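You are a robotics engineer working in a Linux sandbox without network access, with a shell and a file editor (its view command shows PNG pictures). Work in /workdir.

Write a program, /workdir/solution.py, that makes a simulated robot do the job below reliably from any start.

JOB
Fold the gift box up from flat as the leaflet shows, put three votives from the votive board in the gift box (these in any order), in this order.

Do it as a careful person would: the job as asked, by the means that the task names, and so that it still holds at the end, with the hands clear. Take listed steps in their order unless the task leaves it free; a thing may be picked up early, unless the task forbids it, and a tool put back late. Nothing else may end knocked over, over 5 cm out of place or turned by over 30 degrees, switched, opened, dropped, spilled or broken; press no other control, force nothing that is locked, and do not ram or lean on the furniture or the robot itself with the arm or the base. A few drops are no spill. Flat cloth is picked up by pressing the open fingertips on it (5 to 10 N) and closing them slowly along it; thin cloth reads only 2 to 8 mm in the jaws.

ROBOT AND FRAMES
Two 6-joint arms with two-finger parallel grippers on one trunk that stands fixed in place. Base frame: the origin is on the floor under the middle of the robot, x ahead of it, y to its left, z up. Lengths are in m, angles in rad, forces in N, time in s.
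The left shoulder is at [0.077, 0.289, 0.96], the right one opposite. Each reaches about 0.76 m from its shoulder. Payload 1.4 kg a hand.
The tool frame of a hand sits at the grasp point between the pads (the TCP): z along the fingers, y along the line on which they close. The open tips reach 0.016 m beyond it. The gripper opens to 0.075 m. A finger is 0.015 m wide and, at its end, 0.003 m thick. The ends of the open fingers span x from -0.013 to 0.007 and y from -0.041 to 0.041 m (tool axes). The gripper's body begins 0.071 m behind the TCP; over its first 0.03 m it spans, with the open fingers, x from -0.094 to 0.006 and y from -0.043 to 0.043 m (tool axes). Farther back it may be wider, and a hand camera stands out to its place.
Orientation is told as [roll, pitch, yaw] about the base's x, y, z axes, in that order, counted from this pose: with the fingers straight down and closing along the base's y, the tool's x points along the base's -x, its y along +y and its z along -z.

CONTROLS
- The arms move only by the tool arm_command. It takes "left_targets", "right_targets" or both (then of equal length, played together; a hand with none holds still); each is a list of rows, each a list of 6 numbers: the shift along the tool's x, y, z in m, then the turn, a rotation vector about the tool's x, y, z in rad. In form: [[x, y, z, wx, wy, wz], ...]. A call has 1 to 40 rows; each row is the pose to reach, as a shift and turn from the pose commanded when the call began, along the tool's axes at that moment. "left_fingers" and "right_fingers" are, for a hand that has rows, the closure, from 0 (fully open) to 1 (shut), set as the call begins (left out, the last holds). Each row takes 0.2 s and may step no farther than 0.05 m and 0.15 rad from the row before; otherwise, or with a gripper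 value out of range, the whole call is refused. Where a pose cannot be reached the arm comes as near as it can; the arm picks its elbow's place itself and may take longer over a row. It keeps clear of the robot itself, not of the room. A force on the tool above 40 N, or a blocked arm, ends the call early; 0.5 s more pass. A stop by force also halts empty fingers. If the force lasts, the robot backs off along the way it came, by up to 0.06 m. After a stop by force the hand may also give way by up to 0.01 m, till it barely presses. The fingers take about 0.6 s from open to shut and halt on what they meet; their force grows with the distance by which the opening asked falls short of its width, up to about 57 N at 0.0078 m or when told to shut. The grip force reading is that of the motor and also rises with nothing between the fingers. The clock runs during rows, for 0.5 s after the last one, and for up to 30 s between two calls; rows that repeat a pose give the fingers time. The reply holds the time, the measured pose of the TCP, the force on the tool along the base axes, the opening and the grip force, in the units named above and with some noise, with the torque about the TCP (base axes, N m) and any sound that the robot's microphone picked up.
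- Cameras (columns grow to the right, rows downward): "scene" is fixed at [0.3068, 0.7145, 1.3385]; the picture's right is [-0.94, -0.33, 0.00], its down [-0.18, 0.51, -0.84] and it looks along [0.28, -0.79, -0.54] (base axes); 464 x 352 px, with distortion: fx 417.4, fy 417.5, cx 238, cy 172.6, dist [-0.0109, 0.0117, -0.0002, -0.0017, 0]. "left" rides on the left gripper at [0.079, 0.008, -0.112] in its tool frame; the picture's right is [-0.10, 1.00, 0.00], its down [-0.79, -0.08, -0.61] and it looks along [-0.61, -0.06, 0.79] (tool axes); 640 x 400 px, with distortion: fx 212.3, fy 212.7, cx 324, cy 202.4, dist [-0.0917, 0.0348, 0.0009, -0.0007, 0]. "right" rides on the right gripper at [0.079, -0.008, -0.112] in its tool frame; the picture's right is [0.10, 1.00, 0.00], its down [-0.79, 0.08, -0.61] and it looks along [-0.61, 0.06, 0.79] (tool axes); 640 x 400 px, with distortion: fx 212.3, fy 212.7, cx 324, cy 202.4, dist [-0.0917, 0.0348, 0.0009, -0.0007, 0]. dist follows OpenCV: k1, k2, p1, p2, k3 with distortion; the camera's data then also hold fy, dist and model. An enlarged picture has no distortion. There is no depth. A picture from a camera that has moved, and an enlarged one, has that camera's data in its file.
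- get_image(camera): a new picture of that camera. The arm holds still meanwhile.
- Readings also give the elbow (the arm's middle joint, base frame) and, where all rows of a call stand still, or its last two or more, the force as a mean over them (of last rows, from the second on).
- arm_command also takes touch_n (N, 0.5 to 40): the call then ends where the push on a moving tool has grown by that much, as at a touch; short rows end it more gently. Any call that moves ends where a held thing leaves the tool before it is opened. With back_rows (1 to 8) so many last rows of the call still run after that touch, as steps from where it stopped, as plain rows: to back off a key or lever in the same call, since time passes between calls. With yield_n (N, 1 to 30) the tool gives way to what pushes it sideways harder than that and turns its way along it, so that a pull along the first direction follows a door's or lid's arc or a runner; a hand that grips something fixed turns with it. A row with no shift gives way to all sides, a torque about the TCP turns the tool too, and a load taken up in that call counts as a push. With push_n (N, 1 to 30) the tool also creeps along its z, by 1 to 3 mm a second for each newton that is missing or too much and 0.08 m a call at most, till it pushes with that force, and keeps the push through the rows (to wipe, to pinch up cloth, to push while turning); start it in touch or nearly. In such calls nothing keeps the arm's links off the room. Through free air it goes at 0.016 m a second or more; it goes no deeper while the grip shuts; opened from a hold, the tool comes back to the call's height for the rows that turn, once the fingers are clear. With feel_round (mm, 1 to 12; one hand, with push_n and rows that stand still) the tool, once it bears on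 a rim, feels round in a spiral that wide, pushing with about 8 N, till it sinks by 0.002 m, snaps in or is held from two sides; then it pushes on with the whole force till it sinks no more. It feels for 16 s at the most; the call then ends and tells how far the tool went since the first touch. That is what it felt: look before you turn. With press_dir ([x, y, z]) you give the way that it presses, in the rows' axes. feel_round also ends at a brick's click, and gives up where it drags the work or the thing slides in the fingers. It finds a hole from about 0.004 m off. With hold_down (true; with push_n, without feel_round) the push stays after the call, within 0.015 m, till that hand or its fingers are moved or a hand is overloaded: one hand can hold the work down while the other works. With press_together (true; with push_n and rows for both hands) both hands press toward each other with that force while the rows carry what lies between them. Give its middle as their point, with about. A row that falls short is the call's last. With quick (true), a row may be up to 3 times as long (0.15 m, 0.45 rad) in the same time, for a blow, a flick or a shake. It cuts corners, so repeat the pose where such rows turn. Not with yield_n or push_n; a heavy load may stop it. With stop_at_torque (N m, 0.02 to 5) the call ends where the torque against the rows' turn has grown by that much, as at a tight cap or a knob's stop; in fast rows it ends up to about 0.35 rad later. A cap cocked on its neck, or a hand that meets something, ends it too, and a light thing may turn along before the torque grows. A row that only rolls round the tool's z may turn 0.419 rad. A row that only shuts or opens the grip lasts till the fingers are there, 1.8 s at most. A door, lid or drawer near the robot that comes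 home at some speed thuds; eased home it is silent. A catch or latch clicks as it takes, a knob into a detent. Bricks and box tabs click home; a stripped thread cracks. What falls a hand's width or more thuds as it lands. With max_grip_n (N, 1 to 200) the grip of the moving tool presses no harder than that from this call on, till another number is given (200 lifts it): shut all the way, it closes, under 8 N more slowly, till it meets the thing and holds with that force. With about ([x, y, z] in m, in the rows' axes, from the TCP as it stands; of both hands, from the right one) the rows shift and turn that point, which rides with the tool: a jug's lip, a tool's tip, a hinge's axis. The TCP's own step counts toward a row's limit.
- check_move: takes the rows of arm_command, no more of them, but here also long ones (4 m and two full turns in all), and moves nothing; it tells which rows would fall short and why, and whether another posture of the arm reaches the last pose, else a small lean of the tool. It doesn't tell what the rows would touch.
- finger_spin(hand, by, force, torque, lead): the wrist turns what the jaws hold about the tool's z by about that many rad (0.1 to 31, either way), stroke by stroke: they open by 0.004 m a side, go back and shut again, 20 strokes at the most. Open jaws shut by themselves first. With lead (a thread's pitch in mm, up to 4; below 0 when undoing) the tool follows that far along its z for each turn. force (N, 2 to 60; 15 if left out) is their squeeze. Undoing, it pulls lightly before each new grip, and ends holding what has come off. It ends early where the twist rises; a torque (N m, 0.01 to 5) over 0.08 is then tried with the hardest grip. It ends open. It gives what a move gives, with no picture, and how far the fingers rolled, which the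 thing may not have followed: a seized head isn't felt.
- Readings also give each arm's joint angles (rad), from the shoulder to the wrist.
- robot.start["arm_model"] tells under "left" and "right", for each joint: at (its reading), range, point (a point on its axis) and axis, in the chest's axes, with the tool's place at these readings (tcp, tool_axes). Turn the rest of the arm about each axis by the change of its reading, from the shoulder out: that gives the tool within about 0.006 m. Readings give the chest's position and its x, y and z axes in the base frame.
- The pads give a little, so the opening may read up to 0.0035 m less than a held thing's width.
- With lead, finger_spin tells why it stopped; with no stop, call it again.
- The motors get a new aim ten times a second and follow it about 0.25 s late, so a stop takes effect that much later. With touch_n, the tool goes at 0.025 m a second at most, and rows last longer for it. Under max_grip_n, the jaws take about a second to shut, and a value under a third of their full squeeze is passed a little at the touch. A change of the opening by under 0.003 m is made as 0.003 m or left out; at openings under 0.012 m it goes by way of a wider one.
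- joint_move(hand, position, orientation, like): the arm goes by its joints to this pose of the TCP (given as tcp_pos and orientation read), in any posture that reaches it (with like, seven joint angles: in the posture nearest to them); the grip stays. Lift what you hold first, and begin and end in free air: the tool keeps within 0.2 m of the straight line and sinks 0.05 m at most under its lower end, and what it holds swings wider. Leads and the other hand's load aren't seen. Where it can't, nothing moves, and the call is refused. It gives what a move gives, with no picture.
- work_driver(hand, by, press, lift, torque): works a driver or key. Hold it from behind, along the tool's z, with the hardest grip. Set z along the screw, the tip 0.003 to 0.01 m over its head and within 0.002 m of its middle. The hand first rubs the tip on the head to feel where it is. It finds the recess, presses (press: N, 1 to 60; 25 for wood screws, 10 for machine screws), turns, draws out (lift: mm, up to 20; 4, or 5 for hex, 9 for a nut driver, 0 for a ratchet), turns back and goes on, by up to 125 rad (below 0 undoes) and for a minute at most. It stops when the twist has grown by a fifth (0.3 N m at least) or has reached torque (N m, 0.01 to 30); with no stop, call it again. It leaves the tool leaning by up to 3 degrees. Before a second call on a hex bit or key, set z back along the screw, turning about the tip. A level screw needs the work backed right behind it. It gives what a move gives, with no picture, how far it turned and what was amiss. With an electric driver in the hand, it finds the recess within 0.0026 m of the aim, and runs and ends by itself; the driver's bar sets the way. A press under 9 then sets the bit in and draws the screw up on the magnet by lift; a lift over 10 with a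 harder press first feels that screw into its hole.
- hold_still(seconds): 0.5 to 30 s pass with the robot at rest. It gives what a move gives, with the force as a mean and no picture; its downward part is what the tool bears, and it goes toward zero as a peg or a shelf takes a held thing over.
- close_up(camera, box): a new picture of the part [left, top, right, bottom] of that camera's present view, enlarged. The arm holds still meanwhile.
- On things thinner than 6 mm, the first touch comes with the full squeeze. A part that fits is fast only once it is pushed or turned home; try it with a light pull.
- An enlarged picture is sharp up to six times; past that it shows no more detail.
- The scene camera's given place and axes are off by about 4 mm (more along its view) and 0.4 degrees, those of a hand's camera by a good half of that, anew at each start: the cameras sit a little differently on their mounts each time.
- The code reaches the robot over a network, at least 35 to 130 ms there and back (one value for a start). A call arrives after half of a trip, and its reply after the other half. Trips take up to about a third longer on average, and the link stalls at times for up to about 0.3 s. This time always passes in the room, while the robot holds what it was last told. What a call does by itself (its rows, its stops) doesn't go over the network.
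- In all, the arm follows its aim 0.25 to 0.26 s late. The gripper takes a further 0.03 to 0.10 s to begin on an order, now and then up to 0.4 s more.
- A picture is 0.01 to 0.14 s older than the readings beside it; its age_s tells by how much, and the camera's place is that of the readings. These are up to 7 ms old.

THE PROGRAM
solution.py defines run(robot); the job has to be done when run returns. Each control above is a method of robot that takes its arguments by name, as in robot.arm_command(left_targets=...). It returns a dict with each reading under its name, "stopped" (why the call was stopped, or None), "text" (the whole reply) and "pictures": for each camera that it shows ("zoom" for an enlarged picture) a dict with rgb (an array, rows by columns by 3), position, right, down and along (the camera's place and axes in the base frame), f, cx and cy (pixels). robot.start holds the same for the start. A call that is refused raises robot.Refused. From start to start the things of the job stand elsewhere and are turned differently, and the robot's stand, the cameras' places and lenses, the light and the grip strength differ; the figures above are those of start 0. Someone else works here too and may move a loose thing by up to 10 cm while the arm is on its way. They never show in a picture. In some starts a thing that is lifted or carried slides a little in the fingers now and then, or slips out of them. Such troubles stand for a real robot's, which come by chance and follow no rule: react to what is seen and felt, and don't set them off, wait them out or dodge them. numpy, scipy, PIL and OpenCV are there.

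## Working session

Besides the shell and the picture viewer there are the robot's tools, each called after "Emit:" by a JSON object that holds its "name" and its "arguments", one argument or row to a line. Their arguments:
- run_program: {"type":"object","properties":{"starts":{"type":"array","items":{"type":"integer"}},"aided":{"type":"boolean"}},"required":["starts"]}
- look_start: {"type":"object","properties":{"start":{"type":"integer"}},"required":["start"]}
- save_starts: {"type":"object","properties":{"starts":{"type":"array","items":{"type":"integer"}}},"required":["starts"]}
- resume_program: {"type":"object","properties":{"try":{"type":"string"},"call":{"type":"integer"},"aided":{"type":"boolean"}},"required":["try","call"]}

Start 0 reads:
time: 0.0
left_tcp_pos: [0.3112, 0.1158, 0.9909]
left_orientation: [-0.01, 0.004, -0.014]
left_wrist_force: [0.1, -0.3, 0.3]
left_moment: [-0.04, -0.01, -0.01]
left_opening: 0.075
left_grip_force: 0.1
left_joint angles: [0.555, 0.291, 0.0, 1.447, 1.401, 1.559, 0.539]
left_elbow: [0.1421, 0.2491, 1.213]
right_tcp_pos: [0.3363, -0.2042, 0.952]
right_orientation: [0.011, 0.003, 0.007]
right_wrist_force: [0.0, -0.4, -0.2]
right_moment: [0.01, -0.01, 0.01]
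right_opening: 0.075
right_grip_force: 0.0
right_joint angles: [0.286, 0.244, 0.0, 1.663, 1.236, 1.56, 0.279]
right_elbow: [0.14, -0.2763, 1.216]
chest position: [0.0001, 0.0001, 0.96]
chest axes: [[1.0, 0.0, 0.0], [0.0, 1.0, 0.0], [0.0, 0.0, 1.0]]
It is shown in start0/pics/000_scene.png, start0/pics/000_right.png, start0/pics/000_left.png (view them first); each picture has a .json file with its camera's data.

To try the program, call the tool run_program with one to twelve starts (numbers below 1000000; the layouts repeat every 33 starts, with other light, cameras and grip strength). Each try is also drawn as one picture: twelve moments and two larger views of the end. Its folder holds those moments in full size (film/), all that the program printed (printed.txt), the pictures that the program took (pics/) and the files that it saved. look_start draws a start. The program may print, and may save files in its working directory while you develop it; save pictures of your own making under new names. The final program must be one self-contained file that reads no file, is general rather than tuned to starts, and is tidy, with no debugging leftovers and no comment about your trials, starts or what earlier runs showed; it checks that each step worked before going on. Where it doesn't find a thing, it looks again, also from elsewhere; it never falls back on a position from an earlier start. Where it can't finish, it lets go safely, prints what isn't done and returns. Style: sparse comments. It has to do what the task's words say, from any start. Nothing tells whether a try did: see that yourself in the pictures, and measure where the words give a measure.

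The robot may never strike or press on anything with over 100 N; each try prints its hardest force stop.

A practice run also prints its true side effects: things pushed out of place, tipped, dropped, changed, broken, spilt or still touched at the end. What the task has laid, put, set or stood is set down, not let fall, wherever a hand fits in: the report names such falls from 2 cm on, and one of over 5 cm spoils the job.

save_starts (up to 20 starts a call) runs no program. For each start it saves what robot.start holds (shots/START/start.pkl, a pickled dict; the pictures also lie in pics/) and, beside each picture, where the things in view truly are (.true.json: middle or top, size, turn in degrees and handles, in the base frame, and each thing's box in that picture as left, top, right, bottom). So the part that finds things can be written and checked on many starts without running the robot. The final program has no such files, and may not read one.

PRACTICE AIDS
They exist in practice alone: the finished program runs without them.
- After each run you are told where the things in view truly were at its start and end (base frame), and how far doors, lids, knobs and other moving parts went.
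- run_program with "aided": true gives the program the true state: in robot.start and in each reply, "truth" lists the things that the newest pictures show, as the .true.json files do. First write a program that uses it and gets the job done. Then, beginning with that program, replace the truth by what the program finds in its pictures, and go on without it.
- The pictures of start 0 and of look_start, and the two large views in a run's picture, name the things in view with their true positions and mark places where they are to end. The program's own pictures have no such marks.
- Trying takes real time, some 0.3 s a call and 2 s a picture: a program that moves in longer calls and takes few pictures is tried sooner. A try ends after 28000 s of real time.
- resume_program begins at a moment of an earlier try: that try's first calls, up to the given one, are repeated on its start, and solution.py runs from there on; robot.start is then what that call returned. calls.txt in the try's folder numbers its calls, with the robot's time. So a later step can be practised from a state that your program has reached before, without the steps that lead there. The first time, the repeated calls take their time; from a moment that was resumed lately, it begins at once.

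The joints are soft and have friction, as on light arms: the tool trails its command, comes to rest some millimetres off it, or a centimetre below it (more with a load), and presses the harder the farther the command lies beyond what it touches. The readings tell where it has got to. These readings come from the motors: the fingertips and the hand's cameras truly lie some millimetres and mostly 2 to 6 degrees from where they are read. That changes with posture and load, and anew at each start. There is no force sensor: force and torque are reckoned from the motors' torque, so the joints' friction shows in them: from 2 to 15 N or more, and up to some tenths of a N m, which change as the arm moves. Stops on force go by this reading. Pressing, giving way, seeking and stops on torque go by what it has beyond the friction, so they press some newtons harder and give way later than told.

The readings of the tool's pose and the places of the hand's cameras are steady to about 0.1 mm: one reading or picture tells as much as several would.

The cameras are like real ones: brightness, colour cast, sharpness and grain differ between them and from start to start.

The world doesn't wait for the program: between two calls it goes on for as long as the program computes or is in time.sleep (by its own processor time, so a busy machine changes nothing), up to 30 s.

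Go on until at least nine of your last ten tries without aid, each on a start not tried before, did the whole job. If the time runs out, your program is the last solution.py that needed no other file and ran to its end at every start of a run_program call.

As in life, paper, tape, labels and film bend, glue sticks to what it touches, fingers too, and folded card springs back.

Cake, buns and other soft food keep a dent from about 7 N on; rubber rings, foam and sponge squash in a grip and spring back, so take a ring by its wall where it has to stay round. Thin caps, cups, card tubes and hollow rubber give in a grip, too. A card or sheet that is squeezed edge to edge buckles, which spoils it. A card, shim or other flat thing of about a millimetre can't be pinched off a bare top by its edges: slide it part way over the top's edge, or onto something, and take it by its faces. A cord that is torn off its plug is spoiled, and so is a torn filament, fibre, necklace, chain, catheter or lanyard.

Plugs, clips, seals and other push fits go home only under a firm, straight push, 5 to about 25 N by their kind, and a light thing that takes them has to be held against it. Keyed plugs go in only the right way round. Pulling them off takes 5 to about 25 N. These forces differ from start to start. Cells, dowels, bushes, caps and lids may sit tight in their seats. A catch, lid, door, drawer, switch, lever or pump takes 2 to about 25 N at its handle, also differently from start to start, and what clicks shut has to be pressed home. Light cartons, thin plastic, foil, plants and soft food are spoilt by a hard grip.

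```bash
cd /workdir; ls -laR . | head -50; cat start0/pics/*.json; nproc; free -g; python3 -V
```

```text
.:
total 16
drwxr-xr-x  4 agent agent 4096 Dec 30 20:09 .
drwxr-xr-x 22 root  root  4096 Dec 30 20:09 ..
drwxr-xr-x  2 agent agent 4096 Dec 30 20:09 pics
drwxr-xr-x  3 agent agent 4096 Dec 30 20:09 start0

./pics:
total 8
drwxr-xr-x 2 agent agent 4096 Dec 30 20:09 .
drwxr-xr-x 4 agent agent 4096 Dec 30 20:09 ..

./start0:
total 12
drwxr-xr-x 3 agent agent 4096 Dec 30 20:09 .
drwxr-xr-x 4 agent agent 4096 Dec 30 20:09 ..
drwxr-xr-x 2 agent agent 4096 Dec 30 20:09 pics

./start0/pics:
total 1016
drwxr-xr-x 2 agent agent   4096 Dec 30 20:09 .
drwxr-xr-x 3 agent agent   4096 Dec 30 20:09 ..
-rw-r--r-- 1 agent agent    277 Jan  1  1970 000_left.json
-rw-r--r-- 1 agent agent 369629 Jan  1  1970 000_left.png
-rw-r--r-- 1 agent agent    277 Jan  1  1970 000_right.json
-rw-r--r-- 1 agent agent 348418 Jan  1  1970 000_right.png
-rw-r--r-- 1 agent agent    277 Jan  1  1970 000_scene.json
-rw-r--r-- 1 agent agent 293704 Jan  1  1970 000_scene.png
{"position": [0.2319, 0.1261, 1.1034], "right": [0.1119, 0.9936, -0.0103], "down": [0.7881, -0.0824, 0.61], "along": [0.6053, -0.0763, -0.7924], "f": 212.3, "cx": 324.0, "cy": 202.4, "fy": 212.7, "dist": [-0.0917, 0.0348, 0.0009, -0.0007, 0], "model": "radial", "age_s": 0.041}{"position": [0.2576, -0.2138, 1.0645], "right": [-0.1046, 0.9945, 0.0111], "down": [0.7885, 0.0761, 0.6104], "along": [0.6062, 0.0725, -0.792], "f": 212.3, "cx": 324.0, "cy": 202.4, "fy": 212.7, "dist": [-0.0917, 0.0348, 0.0009, -0.0007, 0], "model": "radial", "age_s": 0.051}{"position": [0.3068, 0.7145, 1.3385], "right": [-0.9436, -0.331, 0.0], "down": [-0.1786, 0.5091, -0.842], "along": [0.2787, -0.7945, -0.5395], "f": 417.4, "cx": 238.0, "cy": 172.6, "fy": 417.5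, "dist": [-0.0109, 0.0117, -0.0002, -0.0017, 0], "model": "radial", "age_s": 0.022}2
               total        used        free      shared  buff/cache   available
Mem:               3           0           3           0           0           3
Swap:              0           0           0
Python 3.13.15
```

View /workdir/start0/pics/000_scene.png

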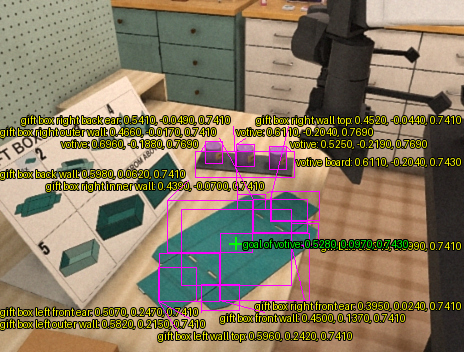

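View /workdir/start0/pics/000_right.png

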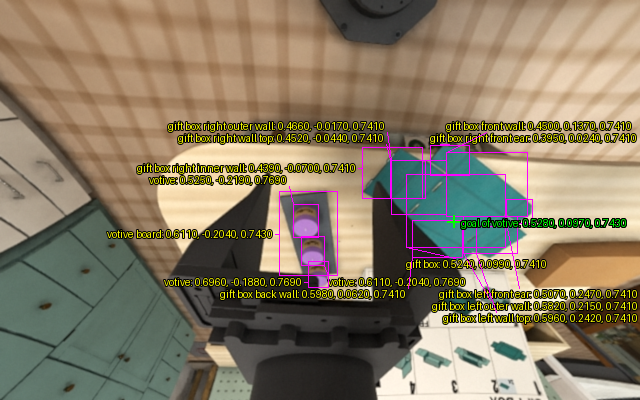

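View /workdir/start0/pics/000_left.png

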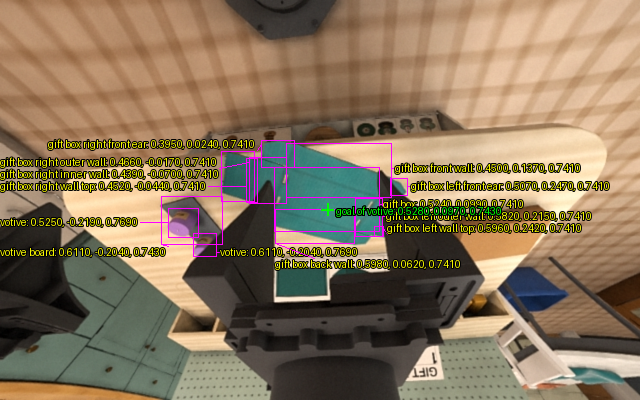

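Emit:
{"name": "save_starts", "arguments": {
  "starts": [0,1,2,3,4,5,6,7,8,9,10,11,12,13,14,15,16,17,18,19]
}}

```text
shots/0: start.pkl, pics/000_scene.true.json, pics/000_right.true.json, pics/000_left.true.json
shots/1: start.pkl, pics/000_scene.true.json, pics/000_right.true.json, pics/000_left.true.json
shots/2: start.pkl, pics/000_scene.true.json, pics/000_right.true.json, pics/000_left.true.json
shots/3: start.pkl, pics/000_scene.true.json, pics/000_right.true.json, pics/000_left.true.json
shots/4: start.pkl, pics/000_scene.true.json, pics/000_right.true.json, pics/000_left.true.json
shots/5: start.pkl, pics/000_scene.true.json, pics/000_right.true.json, pics/000_left.true.json
shots/6: start.pkl, pics/000_scene.true.json, pics/000_right.true.json, pics/000_left.true.json
shots/7: start.pkl, pics/000_scene.true.json, pics/000_right.true.json, pics/000_left.true.json
shots/8: start.pkl, pics/000_scene.true.json, pics/000_right.true.json, pics/000_left.true.json
shots/9: start.pkl, pics/000_scene.true.json, pics/000_right.true.json, pics/000_left.true.json
shots/10: start.pkl, pics/000_scene.true.json, pics/000_right.true.json, pics/000_left.true.json
shots/11: start.pkl, pics/000_scene.true.json, pics/000_right.true.json, pics/000_left.true.json
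shots/12: start.pkl, pics/000_scene.true.json, pics/000_right.true.json, pics/000_left.true.json
shots/13: start.pkl, pics/000_scene.true.json, pics/000_right.true.json, pics/000_left.true.json
shots/14: start.pkl, pics/000_scene.true.json, pics/000_right.true.json, pics/000_left.true.json
shots/15: start.pkl, pics/000_scene.true.json, pics/000_right.true.json, pics/000_left.true.json
shots/16: start.pkl, pics/000_scene.true.json, pics/000_right.true.json, pics/000_left.true.json
shots/17: start.pkl, pics/000_scene.true.json, pics/000_right.true.json, pics/000_left.true.json
shots/18: start.pkl, pics/000_scene.true.json, pics/000_right.true.json, pics/000_left.true.json
shots/19: start.pkl, pics/000_scene.true.json, pics/000_right.true.json, pics/000_left.true.json
```

```bash
cd /workdir; ls -R shots/0; cat shots/0/pics/000_scene.true.json; python3 -c "
import pickle
d=pickle.load(open('shots/0/start.pkl','rb'))
for k,v in d.items():
    if k!='pictures': print(k,':',v)
for k,v in d['pictures'].items():
    print(k,{a:(b if a!='rgb' else b.shape) for a,b in v.items()})
"
```

```text
shots/0:
pics
start.pkl

shots/0/pics:
000_left.json
000_left.png
000_left.true.json
000_right.json
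000_right.png
000_right.true.json
000_scene.json
000_scene.png
000_scene.true.json
{"time_s": 0.0, "things": [{"name": "gift box", "centre": [0.524, 0.099, 0.741], "size": [0.206, 0.113, 0.003], "yaw": -117.0, "tilt": 0, "foot_top_z": [0.74, 0.743], "box": [181, 209, 291, 285]}, {"name": "votive", "centre": [0.525, -0.219, 0.769], "size": [0.046, 0.046, 0.046], "yaw": -80.0, "tilt": 0, "foot_top_z": [0.746, 0.792], "box": [269, 146, 286, 169]}, {"name": "gift box inside", "top": [0.528, 0.097, 0.743], "size": [0.162, 0.086], "yaw": -117.0}, {"name": "votive", "centre": [0.611, -0.204, 0.769], "size": [0.046, 0.046, 0.046], "yaw": -80.0, "tilt": 0, "foot_top_z": [0.746, 0.792], "box": [236, 144, 254, 166]}, {"name": "votive", "centre": [0.696, -0.188, 0.769], "size": [0.046, 0.046, 0.046], "yaw": -80.0, "tilt": 0, "foot_top_z": [0.746, 0.792], "box": [205, 141, 222, 163]}, {"name": "gift box right inner wall", "centre": [0.439, -0.07, 0.741], "handles": [[0.431, -0.086, 0.741]], "moves": "turns", "axis": [-0.89, 0.45, 0.0], "pivot": [0.451, -0.047, 0.741], "now": -0.0, "shut_open": [90.0, 0.0], "box": [271, 191, 319, 220]}, {"name": "gift box right front ear", "centre": [0.395, 0.024, 0.741], "handles": [[0.39, 0.005, 0.741]], "moves": "turns", "axis": [-0.89, 0.45, 0.0], "pivot": [0.404, 0.047, 0.741], "now": 0.0, "shut_open": [90.0, 0.0], "box": [291, 223, 318, 245]}, {"name": "gift box front wall", "centre": [0.45, 0.137, 0.741], "moves": "turns", "axis": [0.45, 0.89, 0.0], "pivot": [0.473, 0.125, 0.741], "now": -0.0, "shut_open": [90.0, 0.0], "box": [220, 233, 309, 300]}, {"name": "gift box right wall top", "centre": [0.452, -0.044, 0.741], "moves": "turns", "axis": [-0.89, 0.45, 0.0], "pivot": [0.454, -0.04, 0.741], "now": -0.0, "shut_open": [90.0, 0.0], "box": [270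, 199, 307, 221]}, {"name": "gift box right outer wall", "centre": [0.466, -0.017, 0.741], "moves": "turns", "axis": [-0.89, 0.45, 0.0], "pivot": [0.478, 0.007, 0.741], "now": 0.0, "shut_open": [90.0, 0.0], "box": [253, 199, 307, 232]}, {"name": "gift box right back ear", "centre": [0.541, -0.049, 0.741], "handles": [[0.529, -0.065, 0.741]], "moves": "turns", "axis": [-0.89, 0.45, 0.0], "pivot": [0.554, -0.028, 0.741], "now": 0.0, "shut_open": [90.0, 0.0], "box": [237, 194, 265, 209]}, {"name": "gift box left front ear", "centre": [0.507, 0.247, 0.741], "handles": [[0.519, 0.263, 0.741]], "moves": "turns", "axis": [0.89, -0.45, 0.0], "pivot": [0.494, 0.226, 0.741], "now": -0.0, "shut_open": [90.0, 0.0], "box": [201, 284, 239, 310]}, {"name": "votive board", "centre": [0.611, -0.204, 0.743], "size": [0.09, 0.26, 0.006], "yaw": -80.0, "tilt": 0, "foot_top_z": [0.74, 0.746], "box": [195, 151, 294, 177]}, {"name": "gift box left outer wall", "centre": [0.582, 0.215, 0.741], "moves": "turns", "axis": [0.89, -0.45, 0.0], "pivot": [0.57, 0.192, 0.741], "now": 0.0, "shut_open": [90.0, 0.0], "box": [159, 253, 219, 301]}, {"name": "gift box back wall", "centre": [0.598, 0.062, 0.741], "moves": "turns", "axis": [-0.45, -0.89, 0.0], "pivot": [0.574, 0.074, 0.741], "now": -0.0, "shut_open": [90.0, 0.0], "box": [167, 200, 252, 252]}, {"name": "gift box left wall top", "centre": [0.596, 0.242, 0.741], "moves": "turns", "axis": [0.89, -0.45, 0.0], "pivot": [0.594, 0.239, 0.741], "now": -0.0, "shut_open": [90.0, 0.0], "box": [158, 267, 196, 301]}]}stopped : None
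text : time: 0.0
left_tcp_pos: [0.3112, 0.1158, 0.9909]
left_orientation: [-0.01, 0.004, -0.014]
left_wrist_force: [0.1, -0.3, 0.3]
left_moment: [-0.04, -0.01, -0.01]
left_opening: 0.075
left_grip_force: 0.1
left_joint angles: [0.555, 0.291, 0.0, 1.447, 1.401, 1.559, 0.539]
left_elbow: [0.1421, 0.2491, 1.213]
right_tcp_pos: [0.3363, -0.2042, 0.952]
right_orientation: [0.011, 0.003, 0.007]
right_wrist_force: [0.0, -0.4, -0.2]
right_moment: [0.01, -0.01, 0.01]
right_opening: 0.075
right_grip_force: 0.0
right_joint angles: [0.286, 0.244, 0.0, 1.663, 1.236, 1.56, 0.279]
right_elbow: [0.14, -0.2763, 1.216]
chest position: [0.0001, 0.0001, 0.96]
chest axes: [[1.0, 0.0, 0.0], [0.0, 1.0, 0.0], [0.0, 0.0, 1.0]]
time : 0.0
left_tcp_pos : [0.3112, 0.1158, 0.9909]
left_orientation : [-0.01, 0.004, -0.014]
left_wrist_force : [0.1, -0.3, 0.3]
left_moment : [-0.04, -0.01, -0.01]
left_opening : 0.075
left_grip_force : 0.1
left_joint angles : [0.555, 0.291, 0.0, 1.447, 1.401, 1.559, 0.539]
left_elbow : [0.1421, 0.2491, 1.213]
right_tcp_pos : [0.3363, -0.2042, 0.952]
right_orientation : [0.011, 0.003, 0.007]
right_wrist_force : [0.0, -0.4, -0.2]
right_moment : [0.01, -0.01, 0.01]
right_opening : 0.075
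right_grip_force : 0.0
right_joint angles : [0.286, 0.244, 0.0, 1.663, 1.236, 1.56, 0.279]
right_elbow : [0.14, -0.2763, 1.216]
chest position : [0.0001, 0.0001, 0.96]
chest axes : [[1.0, 0.0, 0.0], [0.0, 1.0, 0.0], [0.0, 0.0, 1.0]]
arm_model : {'left': {'at': [0.55449, 0.29217, 0.0, 1.44601, 1.40132, 1.55928, 0.54], 'range': [[-2.58309, 3.01942], [-1.53589, 2.05949], [0.0, 0.0], [0.03491, 3.05433], [-1.53589, 1.53589], [0.03491, 3.10669], [-2.05949, 2.05949]], 'point': [[0.06, 0.3, -0.0409], [0.077, 0.2894, 0.0], [0.077, 0.2894, 0.0], [0.1416, 0.2494, 0.2528], [0.3555, 0.1169, 0.2711], [0.3892, 0.0961, 0.1972], [0.3555, 0.1165, 0.1618]], 'axis': [[0.0, 0.0, -1.0], [0.5265, 0.8502, 0.0], [0.0, 0.0, 0.0], [0.5265, 0.8502, 0.0], [0.5265, 0.8502, 0.0], [0.8502, -0.5265, 0.0021], [0.0043, 0.0109, 0.9999]], 'slides': [False, False, False, False, False, False, False], 'tcp': [0.311, 0.1157, 0.031], 'tool_axes': [[-0.9999, 0.0146, 0.0041], [0.0146, 0.9998, -0.0109], [-0.0043, -0.0109, -0.9999]]}, 'right': {'at': [0.28658, 0.24347, 0.0, 1.66295, 1.23622, 1.55998, 0.27978], 'range': [[-2.58309, 3.01942], [-1.53589, 2.05949], [0.0, 0.0], [0.03491, 3.05433], [-1.53589, 1.53589], [0.03491, 3.10669], [-2.05949, 2.05949]], 'point': [[0.06, -0.3, -0.0409], [0.0792, -0.2943, 0.0], [0.0792, -0.2943, 0.0], [0.1402, -0.2763, 0.2562], [0.3811, -0.2053, 0.2321], [0.4189, -0.1942, 0.1581], [0.3809, -0.205, 0.1228]], 'axis': [[0.0, 0.0, 1.0], [-0.2828, 0.9592, 0.0], [0.0, 0.0, 0.0], [-0.2828, 0.9592, 0.0], [-0.2828, 0.9592, 0.0], [-0.9592, -0.2828, 0.0011], [-0.0041, 0.01, -0.9999]], 'slides': [False, False, False, False, False, False, False], 'tcp': [0.3363, -0.204, -0.008], 'tool_axes': [[-1.0, -0.0069, 0.004], [-0.0069, 0.9999, 0.01], [-0.0041, 0.01, -0.9999]]}}
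scene {'position': array([0.3068, 0.7145, 1.3385]), 'right': array([-0.9436, -0.331 ,  0.    ]), 'down': array([-0.1786,  0.5091, -0.842 ]), 'along': array([ 0.2787, -0.7945, -0.5395]), 'f': 417.4, 'cx': 238.0, 'cy': 172.6, 'fy': 417.5, 'dist': array([-0.0109,  0.0117, -0.0002, -0.0017,  0.    ]), 'model': 'radial', 'age_s': 0.022, 'rgb': (352, 464, 3)}
right {'position': array([ 0.2576, -0.2138,  1.0645]), 'right': array([-0.1046,  0.9945,  0.0111]), 'down': array([0.7885, 0.0761, 0.6104]), 'along': array([ 0.6062,  0.0725, -0.792 ]), 'f': 212.3, 'cx': 324.0, 'cy': 202.4, 'fy': 212.7, 'dist': array([-0.0917,  0.0348,  0.0009, -0.0007,  0.    ]), 'model': 'radial', 'age_s': 0.051, 'rgb': (400, 640, 3)}
left {'position': array([0.2319, 0.1261, 1.1034]), 'right': array([ 0.1119,  0.9936, -0.0103]), 'down': array([ 0.7881, -0.0824,  0.61  ]), 'along': array([ 0.6053, -0.0763, -0.7924]), 'f': 212.3, 'cx': 324.0, 'cy': 202.4, 'fy': 212.7, 'dist': array([-0.0917,  0.0348,  0.0009, -0.0007,  0.    ]), 'model': 'radial', 'age_s': 0.041, 'rgb': (400, 640, 3)}
```

Emit:
{"name": "save_starts", "arguments": {
  "starts": [20,21,22,23,24,25,26,27,28,29,30,31,32]
}}

```text
shots/20: start.pkl, pics/000_scene.true.json, pics/000_right.true.json, pics/000_left.true.json
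shots/21: start.pkl, pics/000_scene.true.json, pics/000_right.true.json, pics/000_left.true.json
shots/22: start.pkl, pics/000_scene.true.json, pics/000_right.true.json, pics/000_left.true.json
shots/23: start.pkl, pics/000_scene.true.json, pics/000_right.true.json, pics/000_left.true.json
shots/24: start.pkl, pics/000_scene.true.json, pics/000_right.true.json, pics/000_left.true.json
shots/25: start.pkl, pics/000_scene.true.json, pics/000_right.true.json, pics/000_left.true.json
shots/26: start.pkl, pics/000_scene.true.json, pics/000_right.true.json, pics/000_left.true.json
shots/27: start.pkl, pics/000_scene.true.json, pics/000_right.true.json, pics/000_left.true.json
shots/28: start.pkl, pics/000_scene.true.json, pics/000_right.true.json, pics/000_left.true.json
shots/29: start.pkl, pics/000_scene.true.json, pics/000_right.true.json, pics/000_left.true.json
shots/30: start.pkl, pics/000_scene.true.json, pics/000_right.true.json, pics/000_left.true.json
shots/31: start.pkl, pics/000_scene.true.json, pics/000_right.true.json, pics/000_left.true.json
shots/32: start.pkl, pics/000_scene.true.json, pics/000_right.true.json, pics/000_left.true.json
```

```bash
cd /workdir; mkdir -p v; cat > montage.py <<'E'
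import sys,cv2,numpy as np
def montage(files,out,cols,scale=1.0,labels=None):
    ims=[cv2.imread(f) if isinstance(f,str) else f for f in files]
    ims=[cv2.resize(i,None,fx=scale,fy=scale,interpolation=cv2.INTER_CUBIC if scale>1 else cv2.INTER_AREA) for i in ims]
    h=max(i.shape[0] for i in ims);w=max(i.shape[1] for i in ims)
    rows=(len(ims)+cols-1)//cols
    M=np.zeros((rows*h,cols*w,3),np.uint8)
    for k,i in enumerate(ims):
        r,c=divmod(k,cols)
        M[r*h:r*h+i.shape[0],c*w:c*w+i.shape[1]]=i
        if labels: cv2.putText(M,str(labels[k]),(c*w+4,r*h+16),0,0.55,(0,255,255),2)
    cv2.imwrite(out,M)
if __name__=='__main__':
    out=sys.argv[1];cols=int(sys.argv[2]);sc=float(sys.argv[3]);fs=sys.argv[4:]
    montage(fs,out,cols,sc,[f.split('/')[-1][:-4] for f in fs])
E
python3 -c "
from montage import *
for k in range(3):
    r=range(k*12,min(33,k*12+12))
    montage([f'shots/{i}/pics/000_scene.png' for i in r],f'v/sc{k}.png',4,1.0,list(r))
montage(['shots/0/pics/000_scene.png'],'v/s0.png',1,3)
"
python3 - <<'E'
import json,pickle
for i in range(33):
    th={}
    vot=set()
    for c in ['scene','left','right']:
        for t in json.load(open(f'/workdir/shots/{i}/pics/000_{c}.true.json'))['things']:
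            th[t['name']]=t
            if t['name'].startswith('votive') and t['name']!='votive board': vot.add((tuple(t['centre']),tuple(t['size'])))
    b=th.get('gift box');vb=th.get('votive board')
    d=pickle.load(open(f'/workdir/shots/{i}/start.pkl','rb'))
    print(i,b['centre'],b['size'],b['yaw'],'| board',vb and (vb['centre'],vb['size'],vb['yaw']),len(vot),list(vot)[0][1],[n for n in th if not n.startswith('gift box') and not n.startswith('votive')],d['chest position'], d['pictures']['scene']['position'])
E
```

```text
0 [0.524, 0.099, 0.741] [0.206, 0.113, 0.003] -117.0 | board ([0.611, -0.204, 0.743], [0.09, 0.26, 0.006], -80.0) 3 (0.046, 0.046, 0.046) [] [0.0001, 0.0001, 0.96] [0.3068 0.7145 1.3385]
1 [0.448, 0.143, 0.741] [0.206, 0.113, 0.003] -74.0 | board None 3 (0.046, 0.046, 0.046) [] [-0.0001, 0.0001, 0.9599] [-0.3292  0.6427  2.246 ]
2 [0.389, 0.188, 0.741] [0.206, 0.113, 0.003] -65.0 | board ([0.359, -0.188, 0.743], [0.09, 0.26, 0.006], -4.0) 3 (0.046, 0.046, 0.046) [] [0.0, 0.0001, 0.96] [-0.2789  0.734   1.728 ]
3 [0.454, 0.12, 0.741] [0.206, 0.113, 0.003] -102.0 | board ([0.449, -0.172, 0.743], [0.09, 0.26, 0.006], 99.0) 3 (0.046, 0.046, 0.046) [] [0.0, 0.0001, 0.9599] [0.3208 0.5741 1.5324]
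4 [0.419, 0.125, 0.741] [0.206, 0.113, 0.003] -110.0 | board None 3 (0.046, 0.046, 0.046) [] [0.0001, -0.0, 0.9598] [ 0.18   -0.6694  1.637 ]
5 [0.501, 0.304, 0.741] [0.206, 0.113, 0.003] 82.0 | board None 3 (0.046, 0.046, 0.046) [] [-0.0001, -0.0001, 0.96] [0.0281 1.0189 1.587 ]
6 [0.519, 0.256, 0.741] [0.206, 0.113, 0.003] -68.0 | board None 3 (0.046, 0.046, 0.046) [] [-0.0001, -0.0, 0.9601] [-0.0559  1.      2.2092]
7 [0.503, 0.246, 0.741] [0.206, 0.113, 0.003] -104.0 | board None 3 (0.046, 0.046, 0.046) [] [0.0001, 0.0, 0.9598] [-1.0506  0.9926  2.1656]
8 [0.49, 0.16, 0.741] [0.206, 0.113, 0.003] 121.0 | board None 3 (0.046, 0.046, 0.046) [] [-0.0001, -0.0002, 0.96] [0.162  1.0043 1.541 ]
9 [0.526, 0.204, 0.741] [0.206, 0.113, 0.003] -86.0 | board None 3 (0.046, 0.046, 0.046) [] [0.0001, 0.0002, 0.96] [0.1848 0.6884 1.9521]
10 [0.506, 0.078, 0.741] [0.206, 0.113, 0.003] -71.0 | board None 3 (0.046, 0.046, 0.046) [] [0.0001, 0.0001, 0.9601] [0.5105 0.6261 1.4753]
11 [0.469, 0.247, 0.741] [0.206, 0.113, 0.003] -111.0 | board None 3 (0.046, 0.046, 0.046) [] [0.0003, 0.0001, 0.9599] [-0.0832  1.2142  2.0572]
12 [0.442, 0.194, 0.741] [0.206, 0.113, 0.003] -88.0 | board None 3 (0.046, 0.046, 0.046) [] [-0.0001, 0.0, 0.9601] [0.004  0.9373 1.6574]
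13 [0.463, 0.243, 0.741] [0.206, 0.113, 0.003] -81.0 | board ([0.479, -0.062, 0.743], [0.09, 0.26, 0.006], -96.0) 3 (0.046, 0.046, 0.046) [] [-0.0, -0.0002, 0.9601] [-0.3089  1.1502  1.9607]
14 [0.503, 0.071, 0.741] [0.206, 0.113, 0.003] -88.0 | board None 3 (0.046, 0.046, 0.046) [] [-0.0002, 0.0, 0.9599] [0.0601 0.7475 1.755 ]
15 [0.493, 0.194, 0.741] [0.206, 0.113, 0.003] -62.0 | board ([0.512, -0.181, 0.743], [0.09, 0.26, 0.006], -131.0) 3 (0.046, 0.046, 0.046) [] [0.0002, -0.0001, 0.9601] [-0.0473  0.5893  1.3149]
16 [0.498, 0.132, 0.741] [0.206, 0.113, 0.003] -63.0 | board None 3 (0.046, 0.046, 0.046) [] [-0.0001, -0.0001, 0.9599] [0.49   0.7572 1.3771]
17 [0.442, 0.115, 0.741] [0.206, 0.113, 0.003] -111.0 | board None 3 (0.046, 0.046, 0.046) [] [-0.0, -0.0002, 0.9602] [0.0241 0.7443 1.0534]
18 [0.531, 0.186, 0.741] [0.206, 0.113, 0.003] -69.0 | board ([0.575, -0.194, 0.743], [0.09, 0.26, 0.006], -157.0) 3 (0.046, 0.046, 0.046) [] [0.0, 0.0001, 0.96] [0.2865 0.7192 1.3851]
19 [0.474, 0.125, 0.741] [0.206, 0.113, 0.003] 80.0 | board None 3 (0.046, 0.046, 0.046) [] [0.0001, 0.0, 0.9601] [0.1654 0.6036 1.9521]
20 [0.416, 0.121, 0.741] [0.206, 0.113, 0.003] 75.0 | board ([0.564, -0.216, 0.743], [0.09, 0.26, 0.006], -96.0) 3 (0.046, 0.046, 0.046) [] [-0.0002, -0.0002, 0.9598] [0.2957 0.7084 1.3367]
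21 [0.488, 0.06, 0.741] [0.206, 0.113, 0.003] -88.0 | board None 3 (0.046, 0.046, 0.046) [] [-0.0001, -0.0001, 0.9601] [ 0.1154 -0.6006  1.6711]
22 [0.503, 0.07, 0.741] [0.206, 0.113, 0.003] -107.0 | board ([0.501, -0.244, 0.743], [0.09, 0.26, 0.006], 96.0) 3 (0.046, 0.046, 0.046) [] [0.0, -0.0001, 0.9601] [0.1164 0.4656 1.5045]
23 [0.432, 0.019, 0.741] [0.206, 0.113, 0.003] -105.0 | board ([0.434, -0.258, 0.743], [0.09, 0.26, 0.006], -85.0) 3 (0.046, 0.046, 0.046) [] [-0.0, -0.0001, 0.9599] [0.1028 0.6354 1.3585]
24 [0.384, 0.117, 0.741] [0.206, 0.113, 0.003] -118.0 | board ([0.425, -0.192, 0.743], [0.09, 0.26, 0.006], 81.0) 3 (0.046, 0.046, 0.046) [] [0.0001, 0.0001, 0.9602] [-0.2173  0.7239  2.1912]
25 [0.466, 0.145, 0.741] [0.206, 0.113, 0.003] -114.0 | board None 3 (0.046, 0.046, 0.046) [] [-0.0001, 0.0, 0.96] [-0.0075  1.3488  1.7988]
26 [0.458, 0.017, 0.741] [0.206, 0.113, 0.003] 124.0 | board ([0.538, -0.289, 0.743], [0.09, 0.26, 0.006], -78.0) 3 (0.046, 0.046, 0.046) [] [-0.0001, -0.0, 0.96] [0.0726 0.8933 1.537 ]
27 [0.373, 0.209, 0.741] [0.206, 0.113, 0.003] -72.0 | board None 3 (0.046, 0.046, 0.046) [] [0.0002, 0.0001, 0.96] [-0.2176 -0.8049  1.7967]
28 [0.516, 0.168, 0.741] [0.206, 0.113, 0.003] 122.0 | board ([0.614, -0.123, 0.743], [0.09, 0.26, 0.006], -81.0) 3 (0.046, 0.046, 0.046) [] [-0.0, -0.0001, 0.9598] [ 0.2886 -0.8959  1.4951]
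29 [0.503, 0.163, 0.741] [0.206, 0.113, 0.003] -84.0 | board None 3 (0.046, 0.046, 0.046) [] [-0.0001, 0.0, 0.9598] [ 0.4366 -0.5908  1.6683]
30 [0.42, 0.187, 0.741] [0.206, 0.113, 0.003] -118.0 | board None 3 (0.046, 0.046, 0.046) [] [-0.0001, 0.0001, 0.9598] [ 0.379  -0.747   1.5674]
31 [0.5, 0.14, 0.741] [0.206, 0.113, 0.003] 104.0 | board ([0.563, -0.167, 0.743], [0.09, 0.26, 0.006], -92.0) 3 (0.046, 0.046, 0.046) [] [-0.0001, -0.0, 0.9598] [0.2202 0.6396 1.4444]
32 [0.439, 0.152, 0.741] [0.206, 0.113, 0.003] -109.0 | board None 3 (0.046, 0.046, 0.046) [] [0.0001, 0.0001, 0.9601] [ 0.2938 -0.7638  1.4889]
```

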